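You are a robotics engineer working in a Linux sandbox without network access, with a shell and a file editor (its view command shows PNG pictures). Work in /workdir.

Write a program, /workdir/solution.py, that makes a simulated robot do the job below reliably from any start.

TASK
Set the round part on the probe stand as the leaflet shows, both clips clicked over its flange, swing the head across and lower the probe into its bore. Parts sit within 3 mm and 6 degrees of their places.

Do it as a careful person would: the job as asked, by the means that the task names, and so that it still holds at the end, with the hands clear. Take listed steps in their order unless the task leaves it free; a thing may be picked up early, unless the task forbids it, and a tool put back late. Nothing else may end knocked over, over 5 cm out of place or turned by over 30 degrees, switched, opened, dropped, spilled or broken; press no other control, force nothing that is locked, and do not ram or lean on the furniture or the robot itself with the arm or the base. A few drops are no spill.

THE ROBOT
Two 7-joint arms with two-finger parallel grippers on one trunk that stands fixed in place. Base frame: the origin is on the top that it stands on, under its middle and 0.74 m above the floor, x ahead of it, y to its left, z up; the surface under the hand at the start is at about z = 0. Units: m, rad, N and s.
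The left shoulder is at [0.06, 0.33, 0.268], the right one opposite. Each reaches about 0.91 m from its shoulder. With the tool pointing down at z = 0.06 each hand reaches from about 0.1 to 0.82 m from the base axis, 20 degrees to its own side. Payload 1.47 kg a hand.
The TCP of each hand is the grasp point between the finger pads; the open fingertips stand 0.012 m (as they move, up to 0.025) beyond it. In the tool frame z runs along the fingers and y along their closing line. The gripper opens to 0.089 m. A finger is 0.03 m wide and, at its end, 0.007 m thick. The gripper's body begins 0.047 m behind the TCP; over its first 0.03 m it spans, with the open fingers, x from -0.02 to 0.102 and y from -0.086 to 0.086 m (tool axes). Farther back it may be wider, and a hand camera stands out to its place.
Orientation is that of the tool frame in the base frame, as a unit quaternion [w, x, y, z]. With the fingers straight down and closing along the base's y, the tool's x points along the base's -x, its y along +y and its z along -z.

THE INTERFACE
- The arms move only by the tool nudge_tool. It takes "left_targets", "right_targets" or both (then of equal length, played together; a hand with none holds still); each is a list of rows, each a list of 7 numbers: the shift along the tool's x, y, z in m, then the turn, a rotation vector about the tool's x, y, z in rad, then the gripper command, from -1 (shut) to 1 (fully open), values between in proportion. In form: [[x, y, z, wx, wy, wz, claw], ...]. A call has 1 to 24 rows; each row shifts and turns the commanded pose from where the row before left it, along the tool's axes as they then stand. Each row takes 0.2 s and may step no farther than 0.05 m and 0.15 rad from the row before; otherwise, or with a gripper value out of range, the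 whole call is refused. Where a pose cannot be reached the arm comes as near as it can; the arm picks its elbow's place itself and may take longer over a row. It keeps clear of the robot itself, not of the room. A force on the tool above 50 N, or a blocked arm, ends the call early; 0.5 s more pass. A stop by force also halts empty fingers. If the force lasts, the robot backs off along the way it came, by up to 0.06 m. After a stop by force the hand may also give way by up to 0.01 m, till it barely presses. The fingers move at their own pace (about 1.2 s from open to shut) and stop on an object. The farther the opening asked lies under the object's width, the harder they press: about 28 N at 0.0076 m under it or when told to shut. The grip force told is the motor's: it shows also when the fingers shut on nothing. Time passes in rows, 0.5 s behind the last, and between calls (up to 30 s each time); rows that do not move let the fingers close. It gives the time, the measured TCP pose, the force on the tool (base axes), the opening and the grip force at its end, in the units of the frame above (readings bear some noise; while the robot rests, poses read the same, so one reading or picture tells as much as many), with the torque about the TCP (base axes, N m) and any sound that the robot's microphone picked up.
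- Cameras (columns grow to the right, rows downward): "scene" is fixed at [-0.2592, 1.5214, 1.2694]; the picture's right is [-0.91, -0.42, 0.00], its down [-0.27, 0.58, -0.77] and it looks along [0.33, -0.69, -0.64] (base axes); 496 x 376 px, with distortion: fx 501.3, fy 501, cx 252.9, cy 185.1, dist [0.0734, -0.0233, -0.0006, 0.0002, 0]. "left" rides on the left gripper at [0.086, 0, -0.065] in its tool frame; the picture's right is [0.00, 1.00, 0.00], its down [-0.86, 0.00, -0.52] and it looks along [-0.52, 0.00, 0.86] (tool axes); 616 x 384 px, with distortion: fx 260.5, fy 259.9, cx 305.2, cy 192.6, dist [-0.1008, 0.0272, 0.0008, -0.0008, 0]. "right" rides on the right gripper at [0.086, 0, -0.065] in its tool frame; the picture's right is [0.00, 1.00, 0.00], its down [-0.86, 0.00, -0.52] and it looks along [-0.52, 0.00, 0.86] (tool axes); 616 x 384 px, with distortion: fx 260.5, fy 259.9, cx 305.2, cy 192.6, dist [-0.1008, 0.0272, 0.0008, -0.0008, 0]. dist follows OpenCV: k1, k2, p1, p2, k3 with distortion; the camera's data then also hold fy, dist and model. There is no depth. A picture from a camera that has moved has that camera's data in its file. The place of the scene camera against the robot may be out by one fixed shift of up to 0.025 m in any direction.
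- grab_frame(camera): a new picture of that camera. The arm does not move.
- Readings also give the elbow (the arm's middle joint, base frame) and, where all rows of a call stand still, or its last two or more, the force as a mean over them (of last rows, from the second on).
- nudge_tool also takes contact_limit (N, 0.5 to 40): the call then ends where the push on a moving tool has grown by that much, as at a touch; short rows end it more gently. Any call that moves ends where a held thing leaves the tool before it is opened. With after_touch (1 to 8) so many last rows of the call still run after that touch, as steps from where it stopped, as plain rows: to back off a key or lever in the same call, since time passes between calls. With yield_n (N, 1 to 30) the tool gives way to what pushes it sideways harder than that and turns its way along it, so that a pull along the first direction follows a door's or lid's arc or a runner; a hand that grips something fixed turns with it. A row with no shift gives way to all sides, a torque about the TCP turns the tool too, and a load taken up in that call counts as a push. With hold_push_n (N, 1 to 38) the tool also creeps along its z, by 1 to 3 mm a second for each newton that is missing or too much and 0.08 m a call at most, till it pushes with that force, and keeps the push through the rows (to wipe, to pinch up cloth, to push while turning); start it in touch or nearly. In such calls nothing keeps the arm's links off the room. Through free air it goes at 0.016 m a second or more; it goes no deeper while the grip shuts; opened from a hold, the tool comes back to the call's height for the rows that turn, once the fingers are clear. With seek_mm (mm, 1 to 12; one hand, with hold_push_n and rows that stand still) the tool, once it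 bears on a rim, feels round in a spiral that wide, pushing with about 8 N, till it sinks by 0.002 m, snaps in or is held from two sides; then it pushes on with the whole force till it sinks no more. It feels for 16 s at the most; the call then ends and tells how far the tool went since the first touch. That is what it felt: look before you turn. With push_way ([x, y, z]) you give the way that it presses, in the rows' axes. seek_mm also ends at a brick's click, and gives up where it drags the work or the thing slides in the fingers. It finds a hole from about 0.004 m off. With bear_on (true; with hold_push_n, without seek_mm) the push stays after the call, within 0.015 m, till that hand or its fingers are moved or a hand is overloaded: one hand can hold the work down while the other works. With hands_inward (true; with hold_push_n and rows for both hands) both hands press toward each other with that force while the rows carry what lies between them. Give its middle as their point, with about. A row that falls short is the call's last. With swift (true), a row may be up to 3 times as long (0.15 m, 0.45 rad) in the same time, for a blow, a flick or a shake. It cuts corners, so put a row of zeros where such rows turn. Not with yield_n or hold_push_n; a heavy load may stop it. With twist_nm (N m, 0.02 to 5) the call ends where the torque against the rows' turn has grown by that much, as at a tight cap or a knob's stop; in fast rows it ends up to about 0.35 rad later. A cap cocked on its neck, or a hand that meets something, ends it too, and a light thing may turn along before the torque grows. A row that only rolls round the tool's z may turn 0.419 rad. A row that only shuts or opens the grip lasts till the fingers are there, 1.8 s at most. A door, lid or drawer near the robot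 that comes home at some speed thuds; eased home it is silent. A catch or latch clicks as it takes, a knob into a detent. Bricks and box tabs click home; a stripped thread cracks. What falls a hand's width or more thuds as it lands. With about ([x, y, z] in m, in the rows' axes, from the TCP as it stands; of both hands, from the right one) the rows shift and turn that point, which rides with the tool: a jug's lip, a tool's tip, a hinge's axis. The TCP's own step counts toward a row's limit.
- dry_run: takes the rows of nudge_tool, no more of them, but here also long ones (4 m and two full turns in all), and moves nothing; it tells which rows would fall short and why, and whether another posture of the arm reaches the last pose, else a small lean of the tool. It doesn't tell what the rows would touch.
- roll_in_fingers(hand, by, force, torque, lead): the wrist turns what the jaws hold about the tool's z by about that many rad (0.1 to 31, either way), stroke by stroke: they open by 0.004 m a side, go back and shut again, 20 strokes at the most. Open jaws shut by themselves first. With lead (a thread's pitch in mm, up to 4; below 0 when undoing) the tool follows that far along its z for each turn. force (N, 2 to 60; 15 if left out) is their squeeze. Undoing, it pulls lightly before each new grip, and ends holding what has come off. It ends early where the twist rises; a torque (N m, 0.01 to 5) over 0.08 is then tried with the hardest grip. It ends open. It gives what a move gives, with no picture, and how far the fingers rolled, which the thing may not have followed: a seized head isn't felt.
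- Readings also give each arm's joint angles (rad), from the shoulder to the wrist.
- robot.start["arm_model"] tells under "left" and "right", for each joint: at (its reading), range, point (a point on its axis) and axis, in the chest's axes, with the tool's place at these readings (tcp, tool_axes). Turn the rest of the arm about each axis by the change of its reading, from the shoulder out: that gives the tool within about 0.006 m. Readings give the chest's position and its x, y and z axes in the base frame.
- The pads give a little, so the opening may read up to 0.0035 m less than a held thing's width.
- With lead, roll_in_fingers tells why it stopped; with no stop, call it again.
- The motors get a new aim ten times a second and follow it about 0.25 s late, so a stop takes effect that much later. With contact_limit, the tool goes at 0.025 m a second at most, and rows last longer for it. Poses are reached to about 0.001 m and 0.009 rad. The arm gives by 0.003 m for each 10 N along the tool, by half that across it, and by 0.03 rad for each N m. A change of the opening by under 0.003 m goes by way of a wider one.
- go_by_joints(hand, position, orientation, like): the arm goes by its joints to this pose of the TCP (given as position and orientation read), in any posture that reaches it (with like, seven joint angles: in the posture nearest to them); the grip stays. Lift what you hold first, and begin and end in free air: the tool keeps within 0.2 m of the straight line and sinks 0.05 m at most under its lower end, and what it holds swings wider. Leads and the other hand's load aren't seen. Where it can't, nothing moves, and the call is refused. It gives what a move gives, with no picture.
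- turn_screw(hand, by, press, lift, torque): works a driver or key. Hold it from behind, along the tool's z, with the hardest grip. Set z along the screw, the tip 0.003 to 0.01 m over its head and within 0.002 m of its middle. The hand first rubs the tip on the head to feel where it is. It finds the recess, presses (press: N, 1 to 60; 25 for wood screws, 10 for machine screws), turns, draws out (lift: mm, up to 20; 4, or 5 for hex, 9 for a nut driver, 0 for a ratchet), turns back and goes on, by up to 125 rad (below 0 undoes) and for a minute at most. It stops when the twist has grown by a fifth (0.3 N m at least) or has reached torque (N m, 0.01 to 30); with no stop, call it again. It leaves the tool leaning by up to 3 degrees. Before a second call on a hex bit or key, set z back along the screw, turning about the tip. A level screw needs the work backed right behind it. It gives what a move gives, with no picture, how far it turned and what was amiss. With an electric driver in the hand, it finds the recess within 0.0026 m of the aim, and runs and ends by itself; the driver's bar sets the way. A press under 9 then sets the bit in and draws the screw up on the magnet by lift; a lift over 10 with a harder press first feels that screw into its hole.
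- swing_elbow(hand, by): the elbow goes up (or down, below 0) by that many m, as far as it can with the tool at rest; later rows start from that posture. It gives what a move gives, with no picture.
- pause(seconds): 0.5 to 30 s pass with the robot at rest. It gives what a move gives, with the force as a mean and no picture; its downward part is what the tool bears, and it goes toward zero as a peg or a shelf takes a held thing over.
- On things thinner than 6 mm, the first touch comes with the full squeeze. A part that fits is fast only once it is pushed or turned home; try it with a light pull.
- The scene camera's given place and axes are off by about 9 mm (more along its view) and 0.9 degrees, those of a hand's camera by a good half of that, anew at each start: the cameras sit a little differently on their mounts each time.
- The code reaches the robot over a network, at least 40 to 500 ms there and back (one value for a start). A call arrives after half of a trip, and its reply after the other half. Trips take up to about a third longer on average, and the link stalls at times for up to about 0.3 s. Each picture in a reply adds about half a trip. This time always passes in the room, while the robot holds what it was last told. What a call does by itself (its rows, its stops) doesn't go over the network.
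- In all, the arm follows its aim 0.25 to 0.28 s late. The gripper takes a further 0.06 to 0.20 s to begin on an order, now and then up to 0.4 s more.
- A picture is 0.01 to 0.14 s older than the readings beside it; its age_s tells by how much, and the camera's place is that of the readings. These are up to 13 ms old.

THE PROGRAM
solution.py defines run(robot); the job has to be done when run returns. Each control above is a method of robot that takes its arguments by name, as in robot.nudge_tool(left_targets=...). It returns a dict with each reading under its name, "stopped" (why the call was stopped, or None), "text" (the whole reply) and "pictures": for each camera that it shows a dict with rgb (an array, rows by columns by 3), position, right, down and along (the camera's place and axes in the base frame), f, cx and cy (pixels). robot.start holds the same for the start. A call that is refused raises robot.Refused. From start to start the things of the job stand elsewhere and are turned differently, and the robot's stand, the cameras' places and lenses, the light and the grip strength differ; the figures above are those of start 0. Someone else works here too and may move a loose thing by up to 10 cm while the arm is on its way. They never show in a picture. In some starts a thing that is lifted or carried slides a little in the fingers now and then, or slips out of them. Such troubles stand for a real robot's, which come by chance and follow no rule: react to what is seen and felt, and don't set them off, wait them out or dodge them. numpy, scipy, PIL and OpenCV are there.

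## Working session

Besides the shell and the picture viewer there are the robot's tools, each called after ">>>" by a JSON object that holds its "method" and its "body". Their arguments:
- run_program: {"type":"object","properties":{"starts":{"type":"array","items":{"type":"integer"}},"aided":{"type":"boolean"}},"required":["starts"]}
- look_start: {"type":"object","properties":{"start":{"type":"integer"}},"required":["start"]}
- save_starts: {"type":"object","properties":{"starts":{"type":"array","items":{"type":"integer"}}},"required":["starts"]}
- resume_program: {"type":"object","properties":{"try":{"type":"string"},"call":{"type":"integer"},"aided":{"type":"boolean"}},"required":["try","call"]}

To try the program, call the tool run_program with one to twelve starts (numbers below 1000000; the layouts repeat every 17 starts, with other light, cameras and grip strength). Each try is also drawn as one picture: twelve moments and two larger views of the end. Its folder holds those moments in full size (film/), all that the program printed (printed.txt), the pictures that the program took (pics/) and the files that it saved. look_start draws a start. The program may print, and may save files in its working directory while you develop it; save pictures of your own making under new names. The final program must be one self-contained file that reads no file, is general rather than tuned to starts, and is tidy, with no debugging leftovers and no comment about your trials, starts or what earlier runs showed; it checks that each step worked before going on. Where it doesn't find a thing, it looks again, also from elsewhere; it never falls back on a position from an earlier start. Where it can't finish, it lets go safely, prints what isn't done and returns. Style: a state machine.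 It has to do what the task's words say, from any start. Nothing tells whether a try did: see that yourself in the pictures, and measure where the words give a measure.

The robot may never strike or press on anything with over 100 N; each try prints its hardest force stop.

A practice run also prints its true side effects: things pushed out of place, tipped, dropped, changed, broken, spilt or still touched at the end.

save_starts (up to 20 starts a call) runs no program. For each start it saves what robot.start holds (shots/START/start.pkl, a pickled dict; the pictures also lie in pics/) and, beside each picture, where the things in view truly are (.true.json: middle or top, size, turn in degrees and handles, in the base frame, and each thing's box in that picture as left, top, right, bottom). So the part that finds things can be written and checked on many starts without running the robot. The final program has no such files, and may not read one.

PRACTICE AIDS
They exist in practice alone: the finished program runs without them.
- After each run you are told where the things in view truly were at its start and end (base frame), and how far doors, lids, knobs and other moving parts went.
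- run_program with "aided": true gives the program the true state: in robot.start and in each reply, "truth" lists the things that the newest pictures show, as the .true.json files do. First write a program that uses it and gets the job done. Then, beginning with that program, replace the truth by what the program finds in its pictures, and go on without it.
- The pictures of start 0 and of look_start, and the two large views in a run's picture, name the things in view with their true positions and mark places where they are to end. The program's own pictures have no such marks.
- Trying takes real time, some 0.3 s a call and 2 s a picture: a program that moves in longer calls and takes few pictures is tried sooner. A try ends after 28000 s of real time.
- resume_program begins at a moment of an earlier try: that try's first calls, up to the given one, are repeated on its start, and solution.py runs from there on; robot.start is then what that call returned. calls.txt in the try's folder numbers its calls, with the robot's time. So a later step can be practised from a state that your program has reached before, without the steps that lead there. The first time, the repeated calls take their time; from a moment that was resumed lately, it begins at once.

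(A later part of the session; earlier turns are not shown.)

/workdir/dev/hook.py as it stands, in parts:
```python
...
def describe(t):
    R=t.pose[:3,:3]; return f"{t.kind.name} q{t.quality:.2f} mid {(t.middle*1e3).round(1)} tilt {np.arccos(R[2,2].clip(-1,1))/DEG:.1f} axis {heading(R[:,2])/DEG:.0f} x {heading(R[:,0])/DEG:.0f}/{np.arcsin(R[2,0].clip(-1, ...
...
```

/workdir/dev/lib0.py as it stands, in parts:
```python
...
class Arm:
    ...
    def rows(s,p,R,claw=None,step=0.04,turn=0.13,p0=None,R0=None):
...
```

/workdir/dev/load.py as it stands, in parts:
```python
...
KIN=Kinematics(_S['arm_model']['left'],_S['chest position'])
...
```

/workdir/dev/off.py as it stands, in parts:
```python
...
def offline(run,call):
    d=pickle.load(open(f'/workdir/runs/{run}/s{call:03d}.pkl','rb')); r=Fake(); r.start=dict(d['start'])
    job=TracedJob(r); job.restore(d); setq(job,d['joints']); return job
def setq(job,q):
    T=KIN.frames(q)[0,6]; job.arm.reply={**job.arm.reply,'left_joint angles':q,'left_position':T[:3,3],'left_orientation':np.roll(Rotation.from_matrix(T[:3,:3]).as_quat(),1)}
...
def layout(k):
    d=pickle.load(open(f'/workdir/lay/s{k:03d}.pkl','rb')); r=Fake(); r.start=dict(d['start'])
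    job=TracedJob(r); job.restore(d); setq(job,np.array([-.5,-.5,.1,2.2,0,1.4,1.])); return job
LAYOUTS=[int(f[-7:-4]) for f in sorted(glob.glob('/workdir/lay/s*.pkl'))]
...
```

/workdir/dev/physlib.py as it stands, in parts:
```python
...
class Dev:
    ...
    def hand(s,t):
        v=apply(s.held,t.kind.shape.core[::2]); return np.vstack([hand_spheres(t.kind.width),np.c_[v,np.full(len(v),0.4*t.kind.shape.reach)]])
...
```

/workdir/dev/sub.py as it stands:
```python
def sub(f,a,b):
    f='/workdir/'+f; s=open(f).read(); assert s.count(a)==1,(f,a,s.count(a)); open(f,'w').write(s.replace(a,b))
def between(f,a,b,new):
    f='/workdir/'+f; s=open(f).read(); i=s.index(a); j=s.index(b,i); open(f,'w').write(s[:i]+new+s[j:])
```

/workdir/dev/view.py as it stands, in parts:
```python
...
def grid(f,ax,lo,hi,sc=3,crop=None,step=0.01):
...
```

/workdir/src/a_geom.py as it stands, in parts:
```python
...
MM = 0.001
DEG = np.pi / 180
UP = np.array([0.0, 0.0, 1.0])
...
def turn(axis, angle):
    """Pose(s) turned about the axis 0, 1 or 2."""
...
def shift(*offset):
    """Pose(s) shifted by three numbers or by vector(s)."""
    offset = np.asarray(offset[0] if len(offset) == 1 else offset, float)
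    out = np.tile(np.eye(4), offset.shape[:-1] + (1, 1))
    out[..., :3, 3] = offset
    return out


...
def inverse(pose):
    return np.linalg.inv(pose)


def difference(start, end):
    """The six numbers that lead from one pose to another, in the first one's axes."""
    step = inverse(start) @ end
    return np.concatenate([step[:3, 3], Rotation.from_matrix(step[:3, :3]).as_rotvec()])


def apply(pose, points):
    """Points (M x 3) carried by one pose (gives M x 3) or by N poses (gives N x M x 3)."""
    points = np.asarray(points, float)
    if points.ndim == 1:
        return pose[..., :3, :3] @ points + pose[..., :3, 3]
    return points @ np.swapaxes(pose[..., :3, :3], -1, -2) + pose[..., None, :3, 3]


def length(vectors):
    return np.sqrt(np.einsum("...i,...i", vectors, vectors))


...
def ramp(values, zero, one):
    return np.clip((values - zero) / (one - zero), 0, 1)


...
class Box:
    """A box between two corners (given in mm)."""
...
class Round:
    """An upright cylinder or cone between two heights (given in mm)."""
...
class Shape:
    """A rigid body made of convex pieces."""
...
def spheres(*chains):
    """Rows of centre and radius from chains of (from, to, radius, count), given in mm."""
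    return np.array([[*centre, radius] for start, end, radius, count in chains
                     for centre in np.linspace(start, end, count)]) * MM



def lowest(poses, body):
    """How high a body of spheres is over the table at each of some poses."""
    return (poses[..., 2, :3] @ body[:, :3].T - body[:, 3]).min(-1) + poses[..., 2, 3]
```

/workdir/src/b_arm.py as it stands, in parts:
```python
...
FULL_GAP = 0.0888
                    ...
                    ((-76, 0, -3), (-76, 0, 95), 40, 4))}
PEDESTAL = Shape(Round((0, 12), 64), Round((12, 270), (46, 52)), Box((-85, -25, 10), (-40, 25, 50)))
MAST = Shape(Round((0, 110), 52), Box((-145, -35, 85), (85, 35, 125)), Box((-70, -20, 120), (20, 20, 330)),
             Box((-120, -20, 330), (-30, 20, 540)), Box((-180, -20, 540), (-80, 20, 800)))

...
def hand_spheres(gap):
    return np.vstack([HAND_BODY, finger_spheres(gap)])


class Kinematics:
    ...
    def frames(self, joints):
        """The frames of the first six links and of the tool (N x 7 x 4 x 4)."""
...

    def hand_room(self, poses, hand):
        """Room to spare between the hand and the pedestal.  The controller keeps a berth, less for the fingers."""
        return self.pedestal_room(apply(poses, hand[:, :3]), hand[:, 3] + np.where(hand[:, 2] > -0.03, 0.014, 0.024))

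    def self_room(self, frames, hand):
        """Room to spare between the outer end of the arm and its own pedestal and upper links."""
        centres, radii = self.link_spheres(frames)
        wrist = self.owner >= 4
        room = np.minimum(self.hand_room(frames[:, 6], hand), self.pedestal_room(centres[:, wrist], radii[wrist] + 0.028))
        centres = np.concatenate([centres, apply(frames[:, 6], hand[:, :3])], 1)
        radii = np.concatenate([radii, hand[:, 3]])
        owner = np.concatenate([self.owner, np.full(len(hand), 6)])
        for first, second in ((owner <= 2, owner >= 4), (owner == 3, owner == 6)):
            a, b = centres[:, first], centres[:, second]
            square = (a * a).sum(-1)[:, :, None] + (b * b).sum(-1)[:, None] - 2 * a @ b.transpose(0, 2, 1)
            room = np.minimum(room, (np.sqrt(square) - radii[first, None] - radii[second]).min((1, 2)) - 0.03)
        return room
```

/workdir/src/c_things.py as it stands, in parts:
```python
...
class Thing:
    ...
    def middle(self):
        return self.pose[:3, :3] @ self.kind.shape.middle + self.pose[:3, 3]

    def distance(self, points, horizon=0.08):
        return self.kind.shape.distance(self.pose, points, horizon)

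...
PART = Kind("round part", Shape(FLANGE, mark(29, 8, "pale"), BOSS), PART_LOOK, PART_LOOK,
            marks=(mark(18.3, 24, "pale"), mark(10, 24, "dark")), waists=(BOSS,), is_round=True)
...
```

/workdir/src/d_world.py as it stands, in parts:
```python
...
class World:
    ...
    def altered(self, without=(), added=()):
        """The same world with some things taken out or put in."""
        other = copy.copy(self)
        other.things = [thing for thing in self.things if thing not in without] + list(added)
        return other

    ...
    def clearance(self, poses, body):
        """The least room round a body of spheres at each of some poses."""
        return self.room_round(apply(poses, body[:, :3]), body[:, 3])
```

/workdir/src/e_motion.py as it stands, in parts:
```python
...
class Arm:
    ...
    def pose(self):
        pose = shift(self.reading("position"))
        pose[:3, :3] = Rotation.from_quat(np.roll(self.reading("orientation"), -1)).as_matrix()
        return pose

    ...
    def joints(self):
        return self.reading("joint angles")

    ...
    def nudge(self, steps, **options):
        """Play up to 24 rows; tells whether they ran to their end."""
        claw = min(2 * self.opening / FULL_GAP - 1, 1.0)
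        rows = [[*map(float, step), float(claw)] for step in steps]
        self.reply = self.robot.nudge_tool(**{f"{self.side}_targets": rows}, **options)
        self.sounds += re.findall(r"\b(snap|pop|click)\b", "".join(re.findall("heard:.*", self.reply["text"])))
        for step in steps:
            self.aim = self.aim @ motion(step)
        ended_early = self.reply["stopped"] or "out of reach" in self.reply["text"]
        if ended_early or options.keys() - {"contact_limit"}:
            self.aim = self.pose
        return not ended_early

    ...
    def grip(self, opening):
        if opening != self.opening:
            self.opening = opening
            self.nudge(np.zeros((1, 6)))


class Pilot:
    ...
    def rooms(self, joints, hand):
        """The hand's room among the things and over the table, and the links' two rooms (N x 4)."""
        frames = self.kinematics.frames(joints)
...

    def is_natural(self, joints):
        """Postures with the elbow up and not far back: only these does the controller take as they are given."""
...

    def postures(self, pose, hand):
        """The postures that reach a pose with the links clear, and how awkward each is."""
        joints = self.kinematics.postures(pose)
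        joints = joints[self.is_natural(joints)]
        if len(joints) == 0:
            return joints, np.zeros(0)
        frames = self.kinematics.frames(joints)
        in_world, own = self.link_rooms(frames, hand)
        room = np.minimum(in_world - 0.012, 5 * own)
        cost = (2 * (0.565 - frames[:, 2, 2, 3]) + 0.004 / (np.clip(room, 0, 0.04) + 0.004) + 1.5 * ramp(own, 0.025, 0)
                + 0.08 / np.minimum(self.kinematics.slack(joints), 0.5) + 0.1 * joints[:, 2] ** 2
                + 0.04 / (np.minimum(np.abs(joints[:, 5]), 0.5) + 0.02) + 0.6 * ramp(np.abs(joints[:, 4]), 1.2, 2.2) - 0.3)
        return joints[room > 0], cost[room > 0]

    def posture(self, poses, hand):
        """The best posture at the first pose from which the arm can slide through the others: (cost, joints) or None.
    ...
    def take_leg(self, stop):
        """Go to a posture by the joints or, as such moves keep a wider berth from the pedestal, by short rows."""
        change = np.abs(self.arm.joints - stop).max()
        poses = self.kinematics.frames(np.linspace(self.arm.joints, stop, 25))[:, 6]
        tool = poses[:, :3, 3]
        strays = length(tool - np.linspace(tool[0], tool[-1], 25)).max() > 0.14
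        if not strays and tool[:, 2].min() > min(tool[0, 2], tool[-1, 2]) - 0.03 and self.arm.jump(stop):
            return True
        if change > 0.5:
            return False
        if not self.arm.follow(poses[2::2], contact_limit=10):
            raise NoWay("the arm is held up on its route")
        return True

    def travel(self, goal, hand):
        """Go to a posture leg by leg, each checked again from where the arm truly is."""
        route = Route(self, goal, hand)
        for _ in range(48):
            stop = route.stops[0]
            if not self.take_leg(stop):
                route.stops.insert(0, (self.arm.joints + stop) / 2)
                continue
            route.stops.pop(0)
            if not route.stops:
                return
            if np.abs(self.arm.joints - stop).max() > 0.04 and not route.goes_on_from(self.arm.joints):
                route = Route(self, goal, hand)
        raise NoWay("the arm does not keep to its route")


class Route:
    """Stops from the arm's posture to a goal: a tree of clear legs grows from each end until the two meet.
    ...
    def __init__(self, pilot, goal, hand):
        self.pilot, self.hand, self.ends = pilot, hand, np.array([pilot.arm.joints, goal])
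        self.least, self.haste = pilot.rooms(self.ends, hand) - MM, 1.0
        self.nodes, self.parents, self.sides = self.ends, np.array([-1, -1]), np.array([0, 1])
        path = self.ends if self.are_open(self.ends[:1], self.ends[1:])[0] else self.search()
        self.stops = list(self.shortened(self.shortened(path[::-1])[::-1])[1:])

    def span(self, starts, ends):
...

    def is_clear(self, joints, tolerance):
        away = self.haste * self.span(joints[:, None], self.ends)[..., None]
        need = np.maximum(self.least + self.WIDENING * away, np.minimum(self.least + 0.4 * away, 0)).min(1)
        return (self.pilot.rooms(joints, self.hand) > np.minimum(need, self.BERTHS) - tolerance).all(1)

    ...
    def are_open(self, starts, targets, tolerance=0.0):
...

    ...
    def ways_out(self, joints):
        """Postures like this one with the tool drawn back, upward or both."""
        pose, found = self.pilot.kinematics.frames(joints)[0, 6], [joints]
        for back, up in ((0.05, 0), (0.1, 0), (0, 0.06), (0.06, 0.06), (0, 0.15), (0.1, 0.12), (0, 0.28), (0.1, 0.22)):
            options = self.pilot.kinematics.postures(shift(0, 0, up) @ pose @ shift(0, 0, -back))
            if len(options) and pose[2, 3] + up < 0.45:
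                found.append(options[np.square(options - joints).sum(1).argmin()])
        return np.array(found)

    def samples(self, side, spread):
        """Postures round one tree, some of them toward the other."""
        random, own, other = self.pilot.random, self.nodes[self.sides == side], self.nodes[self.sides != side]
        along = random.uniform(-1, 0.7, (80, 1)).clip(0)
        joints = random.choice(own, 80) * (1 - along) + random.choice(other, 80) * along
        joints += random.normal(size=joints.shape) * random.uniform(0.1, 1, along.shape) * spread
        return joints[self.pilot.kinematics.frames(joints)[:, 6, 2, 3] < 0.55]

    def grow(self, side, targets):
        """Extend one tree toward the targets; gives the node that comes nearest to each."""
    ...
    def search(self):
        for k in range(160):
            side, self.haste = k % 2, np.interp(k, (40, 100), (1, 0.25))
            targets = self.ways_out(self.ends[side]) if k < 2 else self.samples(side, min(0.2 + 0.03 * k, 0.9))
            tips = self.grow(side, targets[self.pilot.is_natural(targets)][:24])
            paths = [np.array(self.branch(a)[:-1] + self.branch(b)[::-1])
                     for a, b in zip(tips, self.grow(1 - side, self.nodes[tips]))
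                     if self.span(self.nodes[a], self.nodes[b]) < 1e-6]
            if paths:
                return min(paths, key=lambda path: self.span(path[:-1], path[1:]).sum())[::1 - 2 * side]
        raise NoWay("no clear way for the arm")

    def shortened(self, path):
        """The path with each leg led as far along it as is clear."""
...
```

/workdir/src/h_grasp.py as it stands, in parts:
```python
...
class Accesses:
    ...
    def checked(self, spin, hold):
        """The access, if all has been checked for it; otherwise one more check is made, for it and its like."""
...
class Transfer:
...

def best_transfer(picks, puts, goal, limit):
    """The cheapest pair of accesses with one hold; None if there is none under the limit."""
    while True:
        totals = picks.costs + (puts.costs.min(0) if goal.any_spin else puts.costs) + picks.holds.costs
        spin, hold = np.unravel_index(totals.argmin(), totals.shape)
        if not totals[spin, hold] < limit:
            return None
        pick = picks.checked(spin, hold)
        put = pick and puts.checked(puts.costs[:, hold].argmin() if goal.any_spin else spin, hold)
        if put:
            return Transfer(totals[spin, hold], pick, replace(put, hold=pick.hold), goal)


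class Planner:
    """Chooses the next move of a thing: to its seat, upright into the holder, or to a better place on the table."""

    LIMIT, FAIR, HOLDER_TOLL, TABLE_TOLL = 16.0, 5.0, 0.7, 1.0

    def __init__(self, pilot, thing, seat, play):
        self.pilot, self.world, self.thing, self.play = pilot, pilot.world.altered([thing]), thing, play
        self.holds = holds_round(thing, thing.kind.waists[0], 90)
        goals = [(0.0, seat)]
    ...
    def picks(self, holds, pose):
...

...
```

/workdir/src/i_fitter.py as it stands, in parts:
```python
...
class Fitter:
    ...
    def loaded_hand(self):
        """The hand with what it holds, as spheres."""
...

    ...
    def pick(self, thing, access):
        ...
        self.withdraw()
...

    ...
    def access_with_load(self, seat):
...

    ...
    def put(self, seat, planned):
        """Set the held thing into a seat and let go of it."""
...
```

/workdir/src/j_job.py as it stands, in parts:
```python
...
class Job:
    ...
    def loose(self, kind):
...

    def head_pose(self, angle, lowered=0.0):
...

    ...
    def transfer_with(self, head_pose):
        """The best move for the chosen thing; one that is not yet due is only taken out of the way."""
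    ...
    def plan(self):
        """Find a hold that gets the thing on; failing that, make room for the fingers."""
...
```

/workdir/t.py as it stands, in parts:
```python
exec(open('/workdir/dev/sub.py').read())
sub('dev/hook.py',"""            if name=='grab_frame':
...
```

```bash
cd /workdir && export OMP_NUM_THREADS=1; cat dev/plan1.py; python - <<'E'
exec(open('/workdir/dev/sub.py').read())
sub('src/b_arm.py','''PEDESTAL = Shape(Round((0, 12), 64), Round((12, 270), (46, 52)), Box((-85, -25, 10), (-40, 25, 50)))
''','''PEDESTAL = Shape(Round((0, 12), 64), Round((12, 270), (46, 52)), Box((-85, -25, 10), (-40, 25, 50)))
GUARD, GUARD_RADIUS = spheres(((17, 0, 55), (17, 0, 55), 70, 1), ((8, 0, 137), (8, 0, 137), 63, 1)), 0.066
''')
between('src/b_arm.py','''    def hand_room(self, poses, hand):''','''    def self_room(''','''    def hand_room(self, poses, hand):
        """Room to spare between the hand and the zone round the pedestal that the controller keeps it out of."""
        centres = apply(poses, hand[:, :3]) - self.base[:3, 3]
        bulges = length(centres[..., None, :] - GUARD[:, :3]) - GUARD[:, 3]
        return (np.minimum(bulges.min(-1), length(centres[..., :2]) - GUARD_RADIUS) - hand[:, 3]).min(-1)

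''')
sub('src/e_motion.py','1.5 * ramp(own, 0.025, 0)','1.5 * ramp(own, 0.012, 0)')
sub('src/e_motion.py','''        ended_early = self.reply["stopped"] or "out of reach" in self.reply["text"]
''','''        miss = difference(self.aim, self.pose)
        ended_early = (self.reply["stopped"] or "out of reach" in self.reply["text"]
                       or length(miss[:3]) > 8 * MM or length(miss[3:]) > 0.06)
''')
E
cat > /tmp/a.py <<'E'
exec(open('/workdir/dev/off.py').read())
j=offline('029_start39',304); j.plan(); t=j.transfer; f=j.fitter
print(t.pick.joints,t.put.joints,t.put.grip[:3,3],t.put.grip[:3,0],t.pick.grip[:3,0])
setq(j,t.pick.joints); j.arm.opening=0; j.arm.reply['left_finger_gap']=0.016; f.thing=j.target; f.in_hand=inverse(t.pick.hold); f.width=.016; j.world.things.remove(j.target)
a=f.access_with_load(t.goal); print(a.joints)
for s in range(4):
    t0=time.time(); r=Route(j.pilot,a.joints,f.loaded_hand()); print(len(r.nodes),round(time.time()-t0,1))
    for q in r.stops: print('  ',q.round(1),(KIN.frames(q)[0,6,:3,3]*1e3).round())
E
python /tmp/a.py
```

```text
exec(open('/workdir/dev/off.py').read())
lean=lambda a: round(np.arccos(-a.grip[2,2].clip(-1,1))/DEG)
slant=lambda a: (f"~{np.arccos(a.lift[2]/length(a.lift))/DEG:.0f}" if a.lift[2]<0.04 else '')+('F' if abs(a.joints[4])>1.6 else '')
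def routed(job,q,hand):
    t0=time.process_time()
    try: r=Route(job.pilot,q,hand); s=f"{len(r.stops)}"+(f"({len(r.nodes)}n)" if len(r.nodes)>150 else '')
    except NoWay: s='NOWAY'
    setq(job,q); return s
def plan_layout(k):
    job=layout(k); out=[]
    for seat in job.seats:
        kind=seat.kind; t0=time.process_time(); s=kind.name[:4]
        if not job.loose(kind): continue
        thing=min(job.loose(kind),key=lambda t:-0.5*t.is_upright-0.3*t.quality)
        for _ in range(4):
            for ang,play in ((0,4),(0,2.5),(40,4)):
                job.head.pose=job.stand.pose@COLUMN@turn(2,ang*DEG); t1=time.process_time(); tr=Planner(job.pilot,thing,seat,play*MM).best()
                if tr: s+=(f' @{ang}' if ang else '')+(' tight' if play<4 else '')+f' p{time.process_time()-t1:.0f}s'; break
            if not tr: s+=f" NONE{(thing.middle[:2]*1e3).round()}"; break
            g=tr.goal; s+=f" {'S' if g is seat else 'H' if g.depth else 'T'+str((g.pose[:2,3]*1e3).round())}{tr.cost:.1f} {lean(tr.pick)}{slant(tr.pick)}/{lean(tr.put)}{slant(tr.put)}"
            if tr.pick.width==0.0125: s+=' shank'
            s+=' r'+routed(job,tr.pick.joints,hand_spheres(tr.pick.opening)); job.world.things.remove(thing)
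            core=apply(inverse(tr.pick.hold),kind.shape.core[::2]); s+=','+routed(job,tr.put.joints,np.vstack([hand_spheres(tr.pick.width),np.insert(core,3,0.4*kind.shape.reach,1)]))
            thing.pose=g.pose.copy(); job.world.things.append(thing)
            if g is seat: break
            if g.depth and not kind.is_round: thing.pose=tr.put.grip@inverse(tr.put.hold); thing.pose[2,3]=g.pose[2,3]
        out.append(s+f" {time.process_time()-t0:.0f}s"); thing.pose=seat.pose; seat.thing=thing
    print(k,' | '.join(out),flush=True)
if __name__=='__main__':
    for k in map(int,sys.argv[1:]): plan_layout(k)
[ 0.811 -0.448  0.114  2.834  0.083  0.723  0.633] [ 1.069 -0.512 -0.95   2.62   2.612 -0.911  2.1  ] [0.264 0.368 0.089] [-0. -1. -0.] [ 0.976 -0.217  0.02 ]
[ 1.069 -0.512 -0.95   2.62   2.612 -0.911  2.1  ]
32 0.2
   [ 1.1 -0.7 -0.7  2.1  2.8 -1.6  2.1] [264. 368. 354.]
   [ 1.1 -0.5 -1.   2.6  2.6 -0.9  2.1] [264. 368. 134.]
32 0.2
   [ 1.1 -0.7 -0.7  2.1  2.8 -1.6  2.1] [264. 368. 354.]
   [ 1.1 -0.5 -1.   2.6  2.6 -0.9  2.1] [264. 368. 134.]
32 0.2
   [ 1.1 -0.7 -0.7  2.1  2.8 -1.6  2.1] [264. 368. 354.]
   [ 1.1 -0.5 -1.   2.6  2.6 -0.9  2.1] [264. 368. 134.]
32 0.2
   [ 1.1 -0.7 -0.7  2.1  2.8 -1.6  2.1] [264. 368. 354.]
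   [ 1.1 -0.5 -1.   2.6  2.6 -0.9  2.1] [264. 368. 134.]
```

```bash
cd /workdir && export OMP_NUM_THREADS=1; cat > dev/routes.py <<'E'
exec(open('/workdir/dev/off.py').read())
def stats(job,q,hand):
    q0=job.arm.joints; t0=time.process_time()
    try: r=Route(job.pilot,q,hand)
    except NoWay: setq(job,q); return None
    P=[q0]+r.stops; Q=np.vstack([np.linspace(a,b,20) for a,b in zip(P,P[1:])]); X=KIN.frames(Q)[:,6,:3,3]; setq(job,q)
    return X[:,2].max()*1e3,length(np.diff(X,axis=0)).sum()*1e3,length(X[0]-X[-1])*1e3,sum(np.abs(a-b).max() for a,b in zip(P,P[1:])),time.process_time()-t0
def plan_layout(k):
    job=layout(k); out=[]; f=job.fitter; ALL=[]; T0=time.process_time()
    for seat in job.seats:
        kind=seat.kind; job.seat=seat
        if not job.loose(kind): continue
        thing=job.target=min(job.loose(kind),key=lambda t:-0.5*t.is_upright-0.3*t.quality)
        for _ in range(4):
            job.arm.opening=FULL_GAP
            for ang in (0,40):
                job.head.pose=job.head_pose(ang*DEG); tr=job.transfer_with(job.head.pose)
                if tr: break
            if not tr: out.append(f"{kind.name[:4]} NONE{(thing.middle[:2]*1e3).round()}"); break
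            g=tr.goal; e=stats(job,tr.pick.joints,hand_spheres(tr.pick.opening)); job.world.things.remove(thing)
            job.arm.opening=0; job.arm.reply['left_finger_gap']=f.width=tr.pick.width; f.thing=thing; f.in_hand=inverse(tr.pick.hold)
            a=f.access_with_load(g) or tr.put; s=stats(job,a.joints,f.loaded_hand())
            out.append(f"{kind.name[:2]}{'@' if ang else ''}{'S' if g is seat else 'H' if g.depth else 'T'}{tr.cost:.0f}"+('F' if abs(a.joints[4])>1.6 or abs(tr.pick.joints[4])>1.6 else '')+('' if e else ' NOWAY0')+(' NOWAY' if not s else f" z{s[0]:.0f} +{s[1]-s[2]:.0f}" if s[0]>190 or s[1]-s[2]>200 else ''))
            if s: ALL.append(s)
            thing.pose=g.pose.copy(); job.world.things.append(thing)
            if g is seat: break
            if g.depth and not kind.is_round: thing.pose=a.grip@inverse(a.hold); thing.pose[2,3]=g.pose[2,3]
        thing.pose=seat.pose; seat.thing=thing
    print(k%17,' | '.join(out),f'[{time.process_time()-T0:.0f}s]',flush=True); return ALL
if __name__=='__main__':
    A=np.array(sum([plan_layout(k) for k in (LAYOUTS[int(sys.argv[1])::2] if len(sys.argv)==2 else map(int,sys.argv[2:]))],[]))
    print(len(A),'z',np.percentile(A[:,0],[50,75,90,100]).round(),'extra',np.percentile(A[:,1]-A[:,2],[50,75,90,100]).round(),'rad',np.percentile(A[:,3],[50,75,90,100]).round(1),'cpu',np.percentile(A[:,4],[50,90,100]).round(1))
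E
(timeout 560 python dev/routes.py 0 > /tmp/r0 2>&1 & timeout 560 python dev/routes.py 1 > /tmp/r1 2>&1; wait); cat /tmp/r0 /tmp/r1
```

```text
0 glS4 | ceT3 | ceS2 | ceS1 z231 +192 | ceT10 | ceT1 z257 +198 | ceS6 z329 +524 | roS2 | clS4 z245 +355 | clT5F z253 +496 | clH4 z167 +258 | clS2F z446 +885 [38s]
2 glS4 | ceS2F z332 +606 | ceS4F z464 +997 | ceS2F z186 +243 | roS5F z399 +1363 | clT3F z353 +391 | clH5 z152 +233 | clS2F z418 +960 | clH4 z392 +508 | clS2 [35s]
4 glS2 | ceS2 z299 +566 | ceS1 z212 +126 | ceS1 | roS2 | clH7 z166 +221 | clS2 z234 +154 | clH5 | clS2 z210 +119 [24s]
6 glS3 | ceS2F z369 +752 | ceS2F z123 +245 | ceS2 z267 +269 | ro@S2 z373 +483 | clT2 | clS4 z323 +501 | clT5 z139 +288 | clS2 [31s]
8 ceS1 | ceS4F z418 +1197 | ceT11 z196 +104 | ceS4 z168 +226 | roS2 | clS4F z409 +788 | clH4 z208 +326 | clS2 [23s]
11 glS2 | ceS2 | ceS1 | ceS1 z330 +348 | roS2 z384 +463 | clT2 | clS4 z257 +392 | clH5 z172 +238 | clS2 [15s]
13 glT12 | glS2 | ceS2 | ceS5 | ceS6 | roS1 | clH5 z169 +223 | clS2 z327 +277 | clT2 z320 +344 | clH4 z169 +265 | clS2 [30s]
15 glS2 z351 +428 | ceS2 | ceS1 z308 +242 | ceS2 | ro@S2 z325 +679 | clH7 z172 +254 | clS2 z234 +161 | clH5 z307 +350 | clS2 z238 +156 [32s]
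77 z [181. 308. 377. 464.] extra [ 198.  355.  635. 1363.] rad [2.1 2.9 3.6 4.4] cpu [0.1 0.3 1.1]
1 glS3F z411 +1109 | ceS2F z454 +927 | ceS2 | ceS2F z428 +819 | ro@S3F z349 +890 | clH5F z185 +643 | clS2F z419 +960 | clT2 | clH4 z262 +651 | clS2 [44s]
3 glS3 | ceS3F z374 +847 | ceS2 z320 +308 | ceS2F z388 +870 | roS3 | clS5F z440 +914 | clH5 z155 +289 | clS2 [19s]
5 glS3 | ceS3F | ceS2F z378 +725 | ceS2 | roS4F z386 +1158 | clH6 | clS2F z419 +917 | clT2 z208 +254 | clH4 z148 +332 | clS2 [34s]
7 glS2 | ceS2 | ceS2F | ceS2 | roS4 z315 +429 | clS4F z451 +855 | clH5 z299 +259 | clS2 [18s]
9 glS4 | ceS2 | ceS2 z260 +248 | ceS1 z257 +239 | roS2F | clT3F z371 +1009 | clH5 z322 +360 | clS2 z215 +104 | clT2 z374 +550 | clH5 z289 +399 | clS2 [38s]
12 glS3 | ceS2F z380 +565 | ceS2F z313 +821 | ceS2F z216 +392 | roS2F | clS4F z247 +789 | clT3F | clH5 z288 +479 | clS2 [31s]
14 glS3 | ceS3F z147 +264 | ceS2 z217 +183 | ceS2 | roS2F z299 +537 | clH4 z169 +215 | clS2F z436 +880 | clH5F z155 +563 | clS2 z199 +66 [34s]
16 glS3 | ceS3F z288 +635 | ceS2F z407 +874 | ceS3 | roS2 | clS4 z393 +689 | clH5 z161 +201 | clS2 [16s]
73 z [185. 322. 410. 454.] extra [ 248.  651.  888. 1158.] rad [2.  3.3 3.7 5.2] cpu [0.2 0.5 2.6]
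```

```bash
cd /workdir && export OMP_NUM_THREADS=1; python - <<'E'
exec(open('/workdir/dev/sub.py').read())
sub('src/e_motion.py','0.6 * ramp(np.abs(joints[:, 4]), 1.2, 2.2)','2.5 * ramp(np.abs(joints[:, 4]), 1.3, 2.2)')
sub('src/e_motion.py','''        change = np.abs(self.arm.joints - stop).max()
        poses''','''        change = np.abs(self.arm.joints - stop).max()
        if change > 1.1:
            return False
        poses''')
sub('src/e_motion.py','''        """Go to a posture by the joints or, as such moves keep a wider berth from the pedestal, by short rows."""''',
'''        """Go to a posture by the joints or, where that is refused, by short rows.  Long legs would not keep to the line."""''')
sub('src/e_motion.py','for _ in range(48):','for _ in range(90):')
sub('src/e_motion.py','''        self.stops = list(self.shortened(self.shortened(path[::-1])[::-1])[1:])
''','''        path = self.shortened(self.shortened(path[::-1])[::-1])
        self.stops = list((path if pilot.arm.opening else self.tightened(path))[1:])
''')
sub('src/e_motion.py','''            if len(options) and pose[2, 3] + up < 0.45:
''','''            if len(options):
''')
sub('src/e_motion.py','''        joints += random.normal(size=joints.shape) * random.uniform(0.1, 1, along.shape) * spread
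        return joints[self.pilot.kinematics.frames(joints)[:, 6, 2, 3] < 0.55]
''','''        return joints + random.normal(size=joints.shape) * random.uniform(0.1, 1, along.shape) * spread
''')
sub('src/e_motion.py','''        for k in range(160):
            side, self.haste = k % 2, np.interp(k, (40, 100), (1, 0.25))
            targets = self.ways_out(self.ends[side]) if k < 2 else self.samples(side, min(0.2 + 0.03 * k, 0.9))
            tips = self.grow(side, targets[self.pilot.is_natural(targets)][:24])
''','''        """Low ways are tried first: the ceiling rises as the search goes on."""
        for k in range(160):
            side, self.haste = k % 2, np.interp(k, (40, 100), (1, 0.25))
            ceiling = min(max(self.tool_points(self.ends)[:, 2].max() + 0.02, 0.16) + 0.012 * k, 0.55)
            targets = self.ways_out(self.ends[side]) if k % 10 < 2 else self.samples(side, min(0.2 + 0.03 * k, 0.9))
            targets = targets[self.pilot.is_natural(targets) & (self.tool_points(targets)[:, 2] < ceiling)]
            tips = self.grow(side, np.vstack([self.ends[side], targets[:24]]))
''')
sub('src/e_motion.py','''    def is_clear(self, joints, tolerance):''','''    def tool_points(self, joints):
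        return self.pilot.kinematics.frames(joints.reshape(-1, 7))[:, 6, :3, 3].reshape(joints.shape[:-1] + (3,))

    def effort(self, starts, ends):
        """How long legs are, the more so where they run high."""
        tool = self.tool_points(np.linspace(starts, ends, 5))
        steps = length(np.diff(tool, axis=0)) + self.span(starts, ends) / 8
        return (steps * (1 + 5 * (tool[1:, ..., 2] + tool[:-1, ..., 2]))).sum(0)

    def is_clear(self, joints, tolerance):''')
sub('src/e_motion.py','''                return min(paths, key=lambda path: self.span(path[:-1], path[1:]).sum())[::1 - 2 * side]''',
'''                return min(paths, key=lambda path: self.effort(path[:-1], path[1:]).sum())[::1 - 2 * side]''')
open('src/e_motion.py','a').write('''
    def tightened(self, path):
        """The path with its stops moved about until it is short and low, as is fit for carrying a thing."""
        path = np.vstack([np.linspace(a, b, int(np.abs(a - b).max()) + 2)[:-1] for a, b in zip(path, path[1:])] + [path[-1:]])
        for spread, k in itertools.product(np.geomspace(0.25, 0.06, 8), range(1, len(path) - 1)):
            pull = self.pilot.random.uniform(-0.5, 1, (120, 1)).clip(0) * ((path[k - 1] + path[k + 1]) / 2 - path[k])
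            stops = np.vstack([path[k], path[k] + pull + self.pilot.random.normal(size=(120, 7)) * spread])
            before, after = (np.tile(path[k + step], (len(stops), 1)) for step in (-1, 1))
            gains = self.effort(before, stops) + self.effort(stops, after)
            gains = (gains[0] - gains) * self.pilot.is_natural(stops)
            good = np.argsort(-gains)[:(gains > 0.01).sum()]
            good = good[self.is_clear(stops[good], 0.0)][:6] if len(good) else good
            good = good[self.are_open(stops[good], before[good]) & self.are_open(stops[good], after[good])]
            if len(good):
                path[k] = stops[good[0]]
        return path
''')
E
(timeout 560 python dev/routes.py 0 > /tmp/r0 2>&1 & timeout 560 python dev/routes.py 1 > /tmp/r1 2>&1; wait); cat /tmp/r0 /tmp/r1
```

```text
0 glS4 | ceT3 | ceS2 | ceS1 | ceT10 | ceT1 | ceS6 | roS2 | clS4 z191 +153 | clT6 | clH4 | clS3 [46s]
2 glS4 | ceS3 | ceS4 | ceS2 | roS6F z372 +1199 | clT5F z284 +592 | clH5 z168 +217 | clS3 | clH4 | clS2 [52s]
4 glS2 | ceS2 | ceS1 | ceS1 | roS2 | clH7 | clS2 | clH5 | clS2 [28s]
6 glS3 | ceS3 | ceS2 | ceS2 | ro@S2 z377 +715 | clT2 | clS4 z337 +511 | clT5 | clS2 [39s]
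8 ceS1 | ceS5 | ceT11 z258 +221 | ceS4 | roS2 | clS6F | clH4 | clS2 [24s]
11 glS2 | ceS2 | ceS1 | ceS1 | roS2 | clT2 | clS4 | clH5 | clS2 [21s]
13 glT12 | glS2 | ceS2 | ceS5 | ceS6 | roS1 | clH5 | clS2 z200 +90 | clT2 | clH4 | clS2 [34s]
15 glS2 | ceS2 | ceS1 | ceS2 | ro@S2 z345 +1053 | clH7 | clS2 | clH5 | clS2 [38s]
77 z [126. 138. 183. 377.] extra [  45.   96.  160. 1199.] rad [1.7 2.4 3.2 5.4] cpu [0.5 1.1 1.9]
1 glS3 z247 +274 | ceS3 | ceS2 | ceS2 | ro@S3 z292 +595 | clH7F z132 +348 | clS3 | clT2 | clH4 | clS2 [48s]
3 glS3 | ceS4 | ceS2 | ceS1 | roS2 | clH5 | clS3 | clH5 | clS2 [38s]
5 glS3 | ceS5F z117 +322 | ceS2 | ceS2 | roS6F z348 +893 | clH6 | clS2 | clT2 | clH4 | clS2 [48s]
7 glS2 | ceS2 | ceS2 | ceS2 | roS3 z343 +560 | clS5 | clH5 | clS2 [20s]
9 glS4 | ceS2 | ceS2 | ceS1 | roS2 | clT3 | clH5 | clS2 | clT2 z440 +825 | clH5 | clS2 [37s]
12 glS3 | ceS3 z300 +414 | ceS2 | ceS2 | roS2 | clS4 | clT5F z139 +200 | clH4 | clS2 [42s]
14 glS3 | ceS4 | ceS2 | ceS2 | roS2 | clH4 | clS2 z275 +159 | clH6 z340 +1251 | clS2 [35s]
16 glS3 | ceS4 | ceS2 | ceS2 | roS2 | clS4 | clH5 | clS2 [22s]
74 z [132. 138. 229. 440.] extra [  44.   95.  308. 1251.] rad [1.6 2.8 3.7 5.4] cpu [0.4 1.1 3.8]
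```

```bash
cd /workdir && export OMP_NUM_THREADS=1; python - <<'E'
exec(open('/workdir/dev/sub.py').read())
between('src/h_grasp.py','def best_transfer(','class Planner','''def best_transfer(picks, puts, goal, limit):
    """The cheapest pair of accesses with one hold; None if there is none under the limit."""
    best, tried = None, np.zeros(picks.costs.shape, bool)
    while True:
        totals = picks.costs + (puts.costs.min(0) if goal.any_spin else puts.costs) + picks.holds.costs
        totals[tried] = np.inf
        spin, hold = np.unravel_index(totals.argmin(), totals.shape)
        if not totals[spin, hold] < limit:
            return best
        pick = picks.checked(spin, hold)
        put = pick and puts.checked(puts.costs[:, hold].argmin() if goal.any_spin else spin, hold)
        if put:
            tried[spin] |= picks.holds.tilts == picks.holds.tilts[hold]
            contortion = 0 if goal.any_spin else max(np.square(pick.joints - put.joints).sum() - 5, 0)
            cost = totals[spin, hold] + 0.08 * contortion
            if cost < limit:
                best, limit = Transfer(cost, pick, replace(put, hold=pick.hold), goal), cost


''')
sub('dev/routes.py',"            if s: ALL.append(s)\n","            if s: ALL.append(s)\n            if s and (s[0]>230 or s[1]-s[2]>400): out[-1]+=f'\\n     {tr.pick.joints.round(1)}{(tr.pick.grip[:3,3]*1e3).round()} {a.joints.round(1)}{(a.grip[:3,3]*1e3).round()}\\n'\n")
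E
(timeout 560 python dev/routes.py 0 > /tmp/r0 2>&1 & timeout 560 python dev/routes.py 1 > /tmp/r1 2>&1; wait); cat /tmp/r0 /tmp/r1
```

```text
0 glS4 | ceT3 | ceS2 | ceS1 | ceT10 | ceT1 | ceS6 | roS2 | clH4 | clS2 | clT6 | clH4 | clS3 [41s]
2 glS4 | ceS3 | ceS4 | ceS2 | roS6F z372 +1199
     [-0.2 -0.4 -0.4  3.   2.4  0.2  0.3][355. 502.  40.] [ 0.3 -0.3  0.2  2.7 -0.3  1.4 -0.4][265. 314.  89.]
 | clT5 z301 +585
     [-0.8 -0.6 -0.2  3.1  0.1  1.2 -2.8][161. 398.  30.] [ 0.4  0.1  0.5  2.7  0.9 -0.2 -0.8][393.  38.  30.]
 | clH5 | clS2 | clH5 | clS2 [49s]
4 glS2 | ceS2 | ceS1 | ceS1 | roS2 | clH7 | clS2 | clH6 | clS2 [30s]
6 glS3 | ceS3 | ceS2 | ceS2 | ro@S2 z377 +715
     [-1.   0.2  0.6  2.3 -0.4  1.2 -0.4][354. 500.  40.] [ 0.2 -0.6  0.1  2.9 -0.4  1.2 -0.8][265. 368.  89.]
 | clT3 | clH4 | clS2 | clT5 z259 +434
     [ 2.9 -0.8 -1.   3.  -0.7  1.5  1.8][ 76. 232.  31.] [ 1.9  0.1 -1.   2.5 -1.   0.5  0.6][386.  53.  31.]
 | clS2 [49s]
8 ceS1 | ceS5 | ceT11 z258 +221
     [-1.3  0.1  0.7  2.6  0.5  1.3 -2.7][276. 358.  29.] [-2.1  0.7  0.7  1.7 -0.3  1.7 -2.8][ 62. 695.  29.]
 | ceS4 | roS2 | clH7F z291 +1128
     [-0.7 -0.3  0.2  2.9 -2.8 -0.6 -1.8][217. 348.  28.] [-2.4  0.5  1.   2.7  0.4  1.4 -2.7][231. 412.  64.]
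 | clS2 | clH5 | clS2 [33s]
11 glS2 | ceS2 | ceS1 | ceS1 | roS2 | clT2 | clS4 | clH5 | clS2 [17s]
13 glT12 | glS2 | ceS2 | ceS5 | ceS6 | roS1 | clH5 | clS2 | clT1 | clH4 | clS2 [35s]
15 glS2 | ceS2 | ceS1 | ceS2 | ro@S2 z345 +1053
     [-0.8  0.5  0.2  1.8 -0.4  1.3 -0.4][389. 647.  40.] [-0.2 -0.6 -0.2  2.9 -0.8  0.9 -1.2][264. 519.  89.]
 | clH7 | clS2 | clH5 | clS2 [37s]
80 z [127. 142. 180. 377.] extra [  46.   92.  155. 1199.] rad [1.8 2.2 2.8 4.1] cpu [0.4 1.2 2.3]
1 glS3 z247 +274
     [-0.4 -0.4 -0.4  2.9 -0.3  0.6  0.8][251. 480.  26.] [ 0.4 -0.9 -0.4  3.1 -0.4  1.  -0.4][271. 311.  65.]
 | ceS3 | ceS2 | ceS2 | ro@S3 z292 +595
     [-0.6  0.1  0.5  2.4 -0.4  0.9  2.5][414. 449.  39.] [-0.  -0.6  0.3  2.8 -0.   1.2  2.6][266. 316.  88.]
 | clH7F z132 +348 | clS3 | clT3 | clH4 z159 +318 | clS2 [42s]
3 glS3 | ceS4 | ceS2 | ceS1 | roS2 | clH5 | clS3 | clH5 | clS2 [35s]
5 glS3 | ceS5F z117 +322 | ceS2 | ceS2 | roS6F z348 +893
     [-0.3 -0.4 -0.2  3.   2.5  0.1  0.4][350. 495.  38.] [ 0.2 -0.3  0.2  2.7 -0.3  1.4 -0.4][267. 313.  87.]
 | clH6 | clS2 | clT2 | clH4 | clS2 [52s]
7 glS2 | ceS2 | ceS2 | ceS2 | roS3 z343 +560
     [-0.7  0.8  0.1  1.4 -0.4  1.6 -0.4][365. 684.  38.] [-1.8 -0.1  0.7  2.5  0.5  1.4  0.4][262. 523.  87.]
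 | clH7F z217 +648
     [-0.6 -0.3  0.6  2.8 -2.7 -0.6 -1.4][249. 283.  28.] [-0.2  1.   1.1  2.  -0.8  2.3 -2.8][322. 268.  64.]
 | clS2 | clH4 | clS2 [32s]
9 glS4 | ceS2 | ceS2 | ceS1 | roS2 | clT3 | clH5 | clS2 | clT3 | clH5 | clS2 [34s]
12 glS3 | ceS3 z300 +414
     [ 0.3  0.2  0.1  2.7  1.3 -0.6 -0.4][478. 354.  37.] [-1.  -0.6  0.2  3.   0.9  1.1 -2.3][300. 417.  71.]
 | ceS2 | ceS2 | roS2 | clS4 | clT6F z139 +200 | clH4 | clS2 [43s]
14 glS3 | ceS4 | ceS2 | ceS2 | roS2 | clH4 | clS3 z275 +159
     [ 0.9 -0.4  0.1  2.7 -0.2  0.8 -1. ][238.  93.  69.] [-0.6 -0.9  0.2  3.   0.4  1.1  1. ][263. 368.  89.]
 | clH6 z340 +1251
     [-2.6  0.9 -1.7  2.9  0.4  1.2  2.1][132. 203.  29.] [ 0.2  0.   1.2  2.5 -0.6  1.2 -0.5][227.  77.  63.]
 | clS2 [41s]
16 glS3 | ceS4 | ceS2 | ceS2 | roS2 | clH4 | clS2 | clH4 | clS2 [27s]
76 z [128. 136. 201. 348.] extra [  42.   78.  320. 1251.] rad [1.7 2.7 3.5 5.4] cpu [0.4 1.3 2.6]
```

```bash
cd /workdir && export OMP_NUM_THREADS=1; python - <<'E'
exec(open('/workdir/dev/sub.py').read())
sub('src/h_grasp.py','''            contortion = 0 if goal.any_spin else max(np.square(pick.joints - put.joints).sum() - 5, 0)
            cost = totals[spin, hold] + 0.08 * contortion
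''','''            contortion = np.square(pick.joints - put.joints)[:6 if goal.any_spin else 7].sum()
            cost = totals[spin, hold] + 0.1 * max(contortion - 5, 0)
''')
sub('src/e_motion.py','2.5 * ramp(np.abs(joints[:, 4]), 1.3, 2.2)','3.5 * ramp(np.abs(joints[:, 4]), 1.3, 2.2)')
sub('src/e_motion.py','''            ceiling = min(max(self.tool_points(self.ends)[:, 2].max() + 0.02, 0.16) + 0.012 * k, 0.55)
''','''            ceiling = min(floor + rise * k, 0.55)
''')
sub('src/e_motion.py','''        """Low ways are tried first: the ceiling rises as the search goes on."""
''','''        """Low ways are tried first, the more patiently with a load: the ceiling rises as the search goes on."""
        floor, rise = max(self.tool_points(self.ends)[:, 2].max() + 0.02, 0.16), 0.03 if self.pilot.arm.opening else 0.004
''')
E
(timeout 560 python dev/routes.py 0 > /tmp/r0 2>&1 & timeout 560 python dev/routes.py 1 > /tmp/r1 2>&1; wait); cat /tmp/r0 /tmp/r1 | grep -B1 -A1 "^   \|NO\|cpu"
```

```text
2 glS4 | ceS3 | ceS4 | ceS2 | roS8F z324 +844
     [-0.2 -0.4 -0.4  3.   2.4  0.2  0.3][355. 502.  40.] [ 0.3 -0.3  0.2  2.7 -0.3  1.4 -0.4][265. 314.  89.]
 | clT5 | clH5 | clS3 | clH4 | clS2 [57s]
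--
6 glS3 | ceS3 | ceS2 | ceS2 | ro@S2 z283 +598
     [-1.   0.2  0.6  2.3 -0.4  1.2 -0.4][354. 500.  40.] [ 0.2 -0.6  0.1  2.9 -0.4  1.2 -0.8][265. 368.  89.]
 | clT3 | clH4 | clS3 | clT5 | clS2 [52s]
--
15 glS2 | ceS2 | ceS1 | ceS2 | ro@S2 z269 +580
     [-0.6  0.5 -0.   1.8 -0.3  1.3 -0.4][389. 647.  40.] [-0.2 -0.6 -0.2  2.9 -0.8  0.9 -1.2][264. 519.  89.]
 | clH7 | clS2 | clH5 | clS2 [50s]
80 z [126. 137. 156. 324.] extra [ 47.  84. 134. 844.] rad [1.7 2.2 2.9 5.3] cpu [0.6 1.3 3.1]
1 glS3 | ceS3 | ceS2 | ceS2 | ro@S3 z196 +509
     [-0.6  0.1  0.5  2.4 -0.4  0.9  2.5][414. 449.  39.] [-0.  -0.6  0.3  2.8 -0.   1.2  2.6][266. 316.  88.]
 | clT2 | clH4 | clS2 | clT2 | clH4 | clS2 [52s]
--
5 glS3 | ceT1 | ceS3 | ceS2 | ceS2 | roS8F z350 +1147
     [-0.3 -0.4 -0.2  3.   2.5  0.1  0.4][350. 495.  38.] [ 0.2 -0.3  0.2  2.7 -0.3  1.4 -0.4][267. 313.  87.]
 | clH6 | clS2 | clT2 | clH4 | clS2 [70s]
7 glS2 | ceS2 | ceS2 | ceS2 | roS3 z288 +499
     [-0.7  0.8  0.1  1.4 -0.4  1.6 -0.4][365. 684.  38.] [-1.8 -0.1  0.7  2.5  0.5  1.4  0.4][262. 523.  87.]
 | clT2 | clS4 | clH5 | clS2 [36s]
--
14 glS3 | ceS4 z119 +277 | ceS2 | ceS2 | roS2 | clH4 | clS3 | clH7 z386 +1223
     [-2.6  0.9 -1.7  2.9  0.4  1.2  2.1][132. 203.  29.] [ 0.5 -0.1  0.7  2.6 -0.7  1.  -0.8][289.  97.  63.]
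 | clS2 [50s]
16 glS3 | ceS4 | ceS2 | ceS2 | roS2 | clH4 | clS2 | clH4 | clS2 [38s]
78 z [123. 135. 142. 386.] extra [  38.   78.  143. 1223.] rad [1.7 2.4 3.1 5.4] cpu [0.5 1.6 3.9]
```

```bash
cd /workdir && export OMP_NUM_THREADS=1; W=200 ./lg 029_start35 | grep -n "SETBACK\|STATE\|round part" | tail -42 | head -14; ls runs/029_start35/s*.pkl | tail -4; W=200 ./lg 029_start35 | tail -30 | cut -c1-150
```

```text
246:# STATE put call 188
268:# STATE check call 203
282:# STATE choose call 215
283:# STATE inspect call 215
284:# SETBACK no place to look from
285:# STATE recover call 215
286:# STATE choose call 215
287:# STATE inspect call 215
288:# SETBACK no place to look from
289:# STATE recover call 215
290:# STATE choose call 215
291:# STATE inspect call 215
292:# SETBACK no place to look from
293:# STATE recover call 215
runs/029_start35/s174.pkl
runs/029_start35/s181.pkl
runs/029_start35/s203.pkl
runs/029_start35/s215.pkl
# SETBACK no place to look from
# STATE recover call 215
# STATE choose call 215
# STATE inspect call 215
# SETBACK no place to look from
# STATE recover call 215
# STATE choose call 215
# STATE inspect call 215
# SETBACK no place to look from
# STATE recover call 215
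# STATE choose call 215
# STATE inspect call 215
# SETBACK no place to look from
# STATE recover call 215
# STATE choose call 215
# STATE inspect call 215
# SETBACK no place to look from
# STATE recover call 215
# STATE choose call 215
# STATE inspect call 215
# SETBACK no place to look from
# STATE recover call 215
# STATE choose call 215
# STATE inspect call 215
# SETBACK no place to look from
# STATE recover call 215
# STATE choose call 215
# STATE inspect call 215
# SETBACK no place to look from
# STATE recover call 215
```

```bash
cd /workdir && export OMP_NUM_THREADS=1; cat > /tmp/a.py <<'E'
exec(open('/workdir/dev/off.py').read())
j=offline('029_start35',215); th=j.loose(PART)[0]; print(describe(th), j.arm.joints, j.arm.pose[:3,3])
points=apply(th.pose,th.kind.shape.core[::3]); s=j.lookout
target, hand = np.mean(points, 0), hand_spheres(FULL_GAP)
yaws, leans, spans = (grid.ravel() for grid in np.meshgrid(np.arange(24) * 15 * DEG, np.array([-70,-55, -42, -30, -15, 0, 15, 30]) * DEG, [1, 1.3,1.7,2.2]))
poses = (shift(target) @ turn(2, yaws) @ turn(1, np.pi + leans) @ shift(-0.16 * spans[:, None] * UP) @ turn(1, s.SQUINT) @ shift(-s.MOUNT))
room = np.minimum(j.world.clearance(poses, hand), lowest(poses, hand) - 0.035)
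eyes = apply(poses, s.MOUNT)
lines = points[:, None] + (eyes[:, None, None] - points[:, None]) * np.geomspace(0.03, 1, 24)[:, None]
hidden = (s.world.altered([th]).distance(lines) < 0).any(-1).mean(-1)
for sp in (1,1.3,1.7,2.2):
    out=[]
    for k in np.flatnonzero((room>.014)&(spans==sp)&(hidden<.3)):
        p=j.pilot.posture([poses[k]],hand)
        if p:
            try: Route(j.pilot,p[1],hand); r=''
            except NoWay: r='X'
            out.append(f"{yaws[k]/DEG:.0f}/{leans[k]/DEG:.0f}{r}")
    print(sp,((room>.014)&(spans==sp)).sum(),out)
print(j.pilot.rooms(j.arm.joints[None],hand))
E
timeout 500 python /tmp/a.py
```

```text
round part q0.68 mid [411.7 450.1  12. ] tilt 0.0 axis -129 x 20/0 [ 1.55  -0.733 -1.03   2.674  2.597 -1.004 -1.367] [0.227 0.281 0.134]
1 0 []
1.3 0 []
1.7 16 ['15/-55', '330/-55', '165/-30', '180/-30', '0/0', '330/0', '345/0', '315/15', '150/30', '165/30']
2.2 90 ['0/-70', '45/-70', '60/-70', '90/-70', '315/-70', '330/-70', '345/-70', '0/-55', '30/-55', '45/-55', '315/-55', '330/-55', '345/-55', '0/-42', '15/-42', '30/-42', '135/-42', '315/-42', '330/-42', '345/-42', '30/-30', '60/-30', '120/-30', '135/-30', '150/-30', '165/-30', '180/-30', '195/-30', '210/-30', '315/-30', '330/-30', '345/-30', '150/-15', '165/-15', '180/-15', '195/-15', '210/-15', '225/-15', '240/-15', '255/-15', '0/0', '15/0', '30/0', '45/0', '60/0', '75/0', '90/0', '105/0', '120/0', '135/0', '150/0', '165/0', '180/0', '195/0', '210/0', '225/0', '240/0', '255/0', '270/0', '285/0', '300/0', '315/0', '330/0', '345/0', '135/15', '150/15', '315/15', '330/15', '135/30', '150/30', '165/30', '225/30']
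[[0.03  0.118 0.03  0.041]]
```

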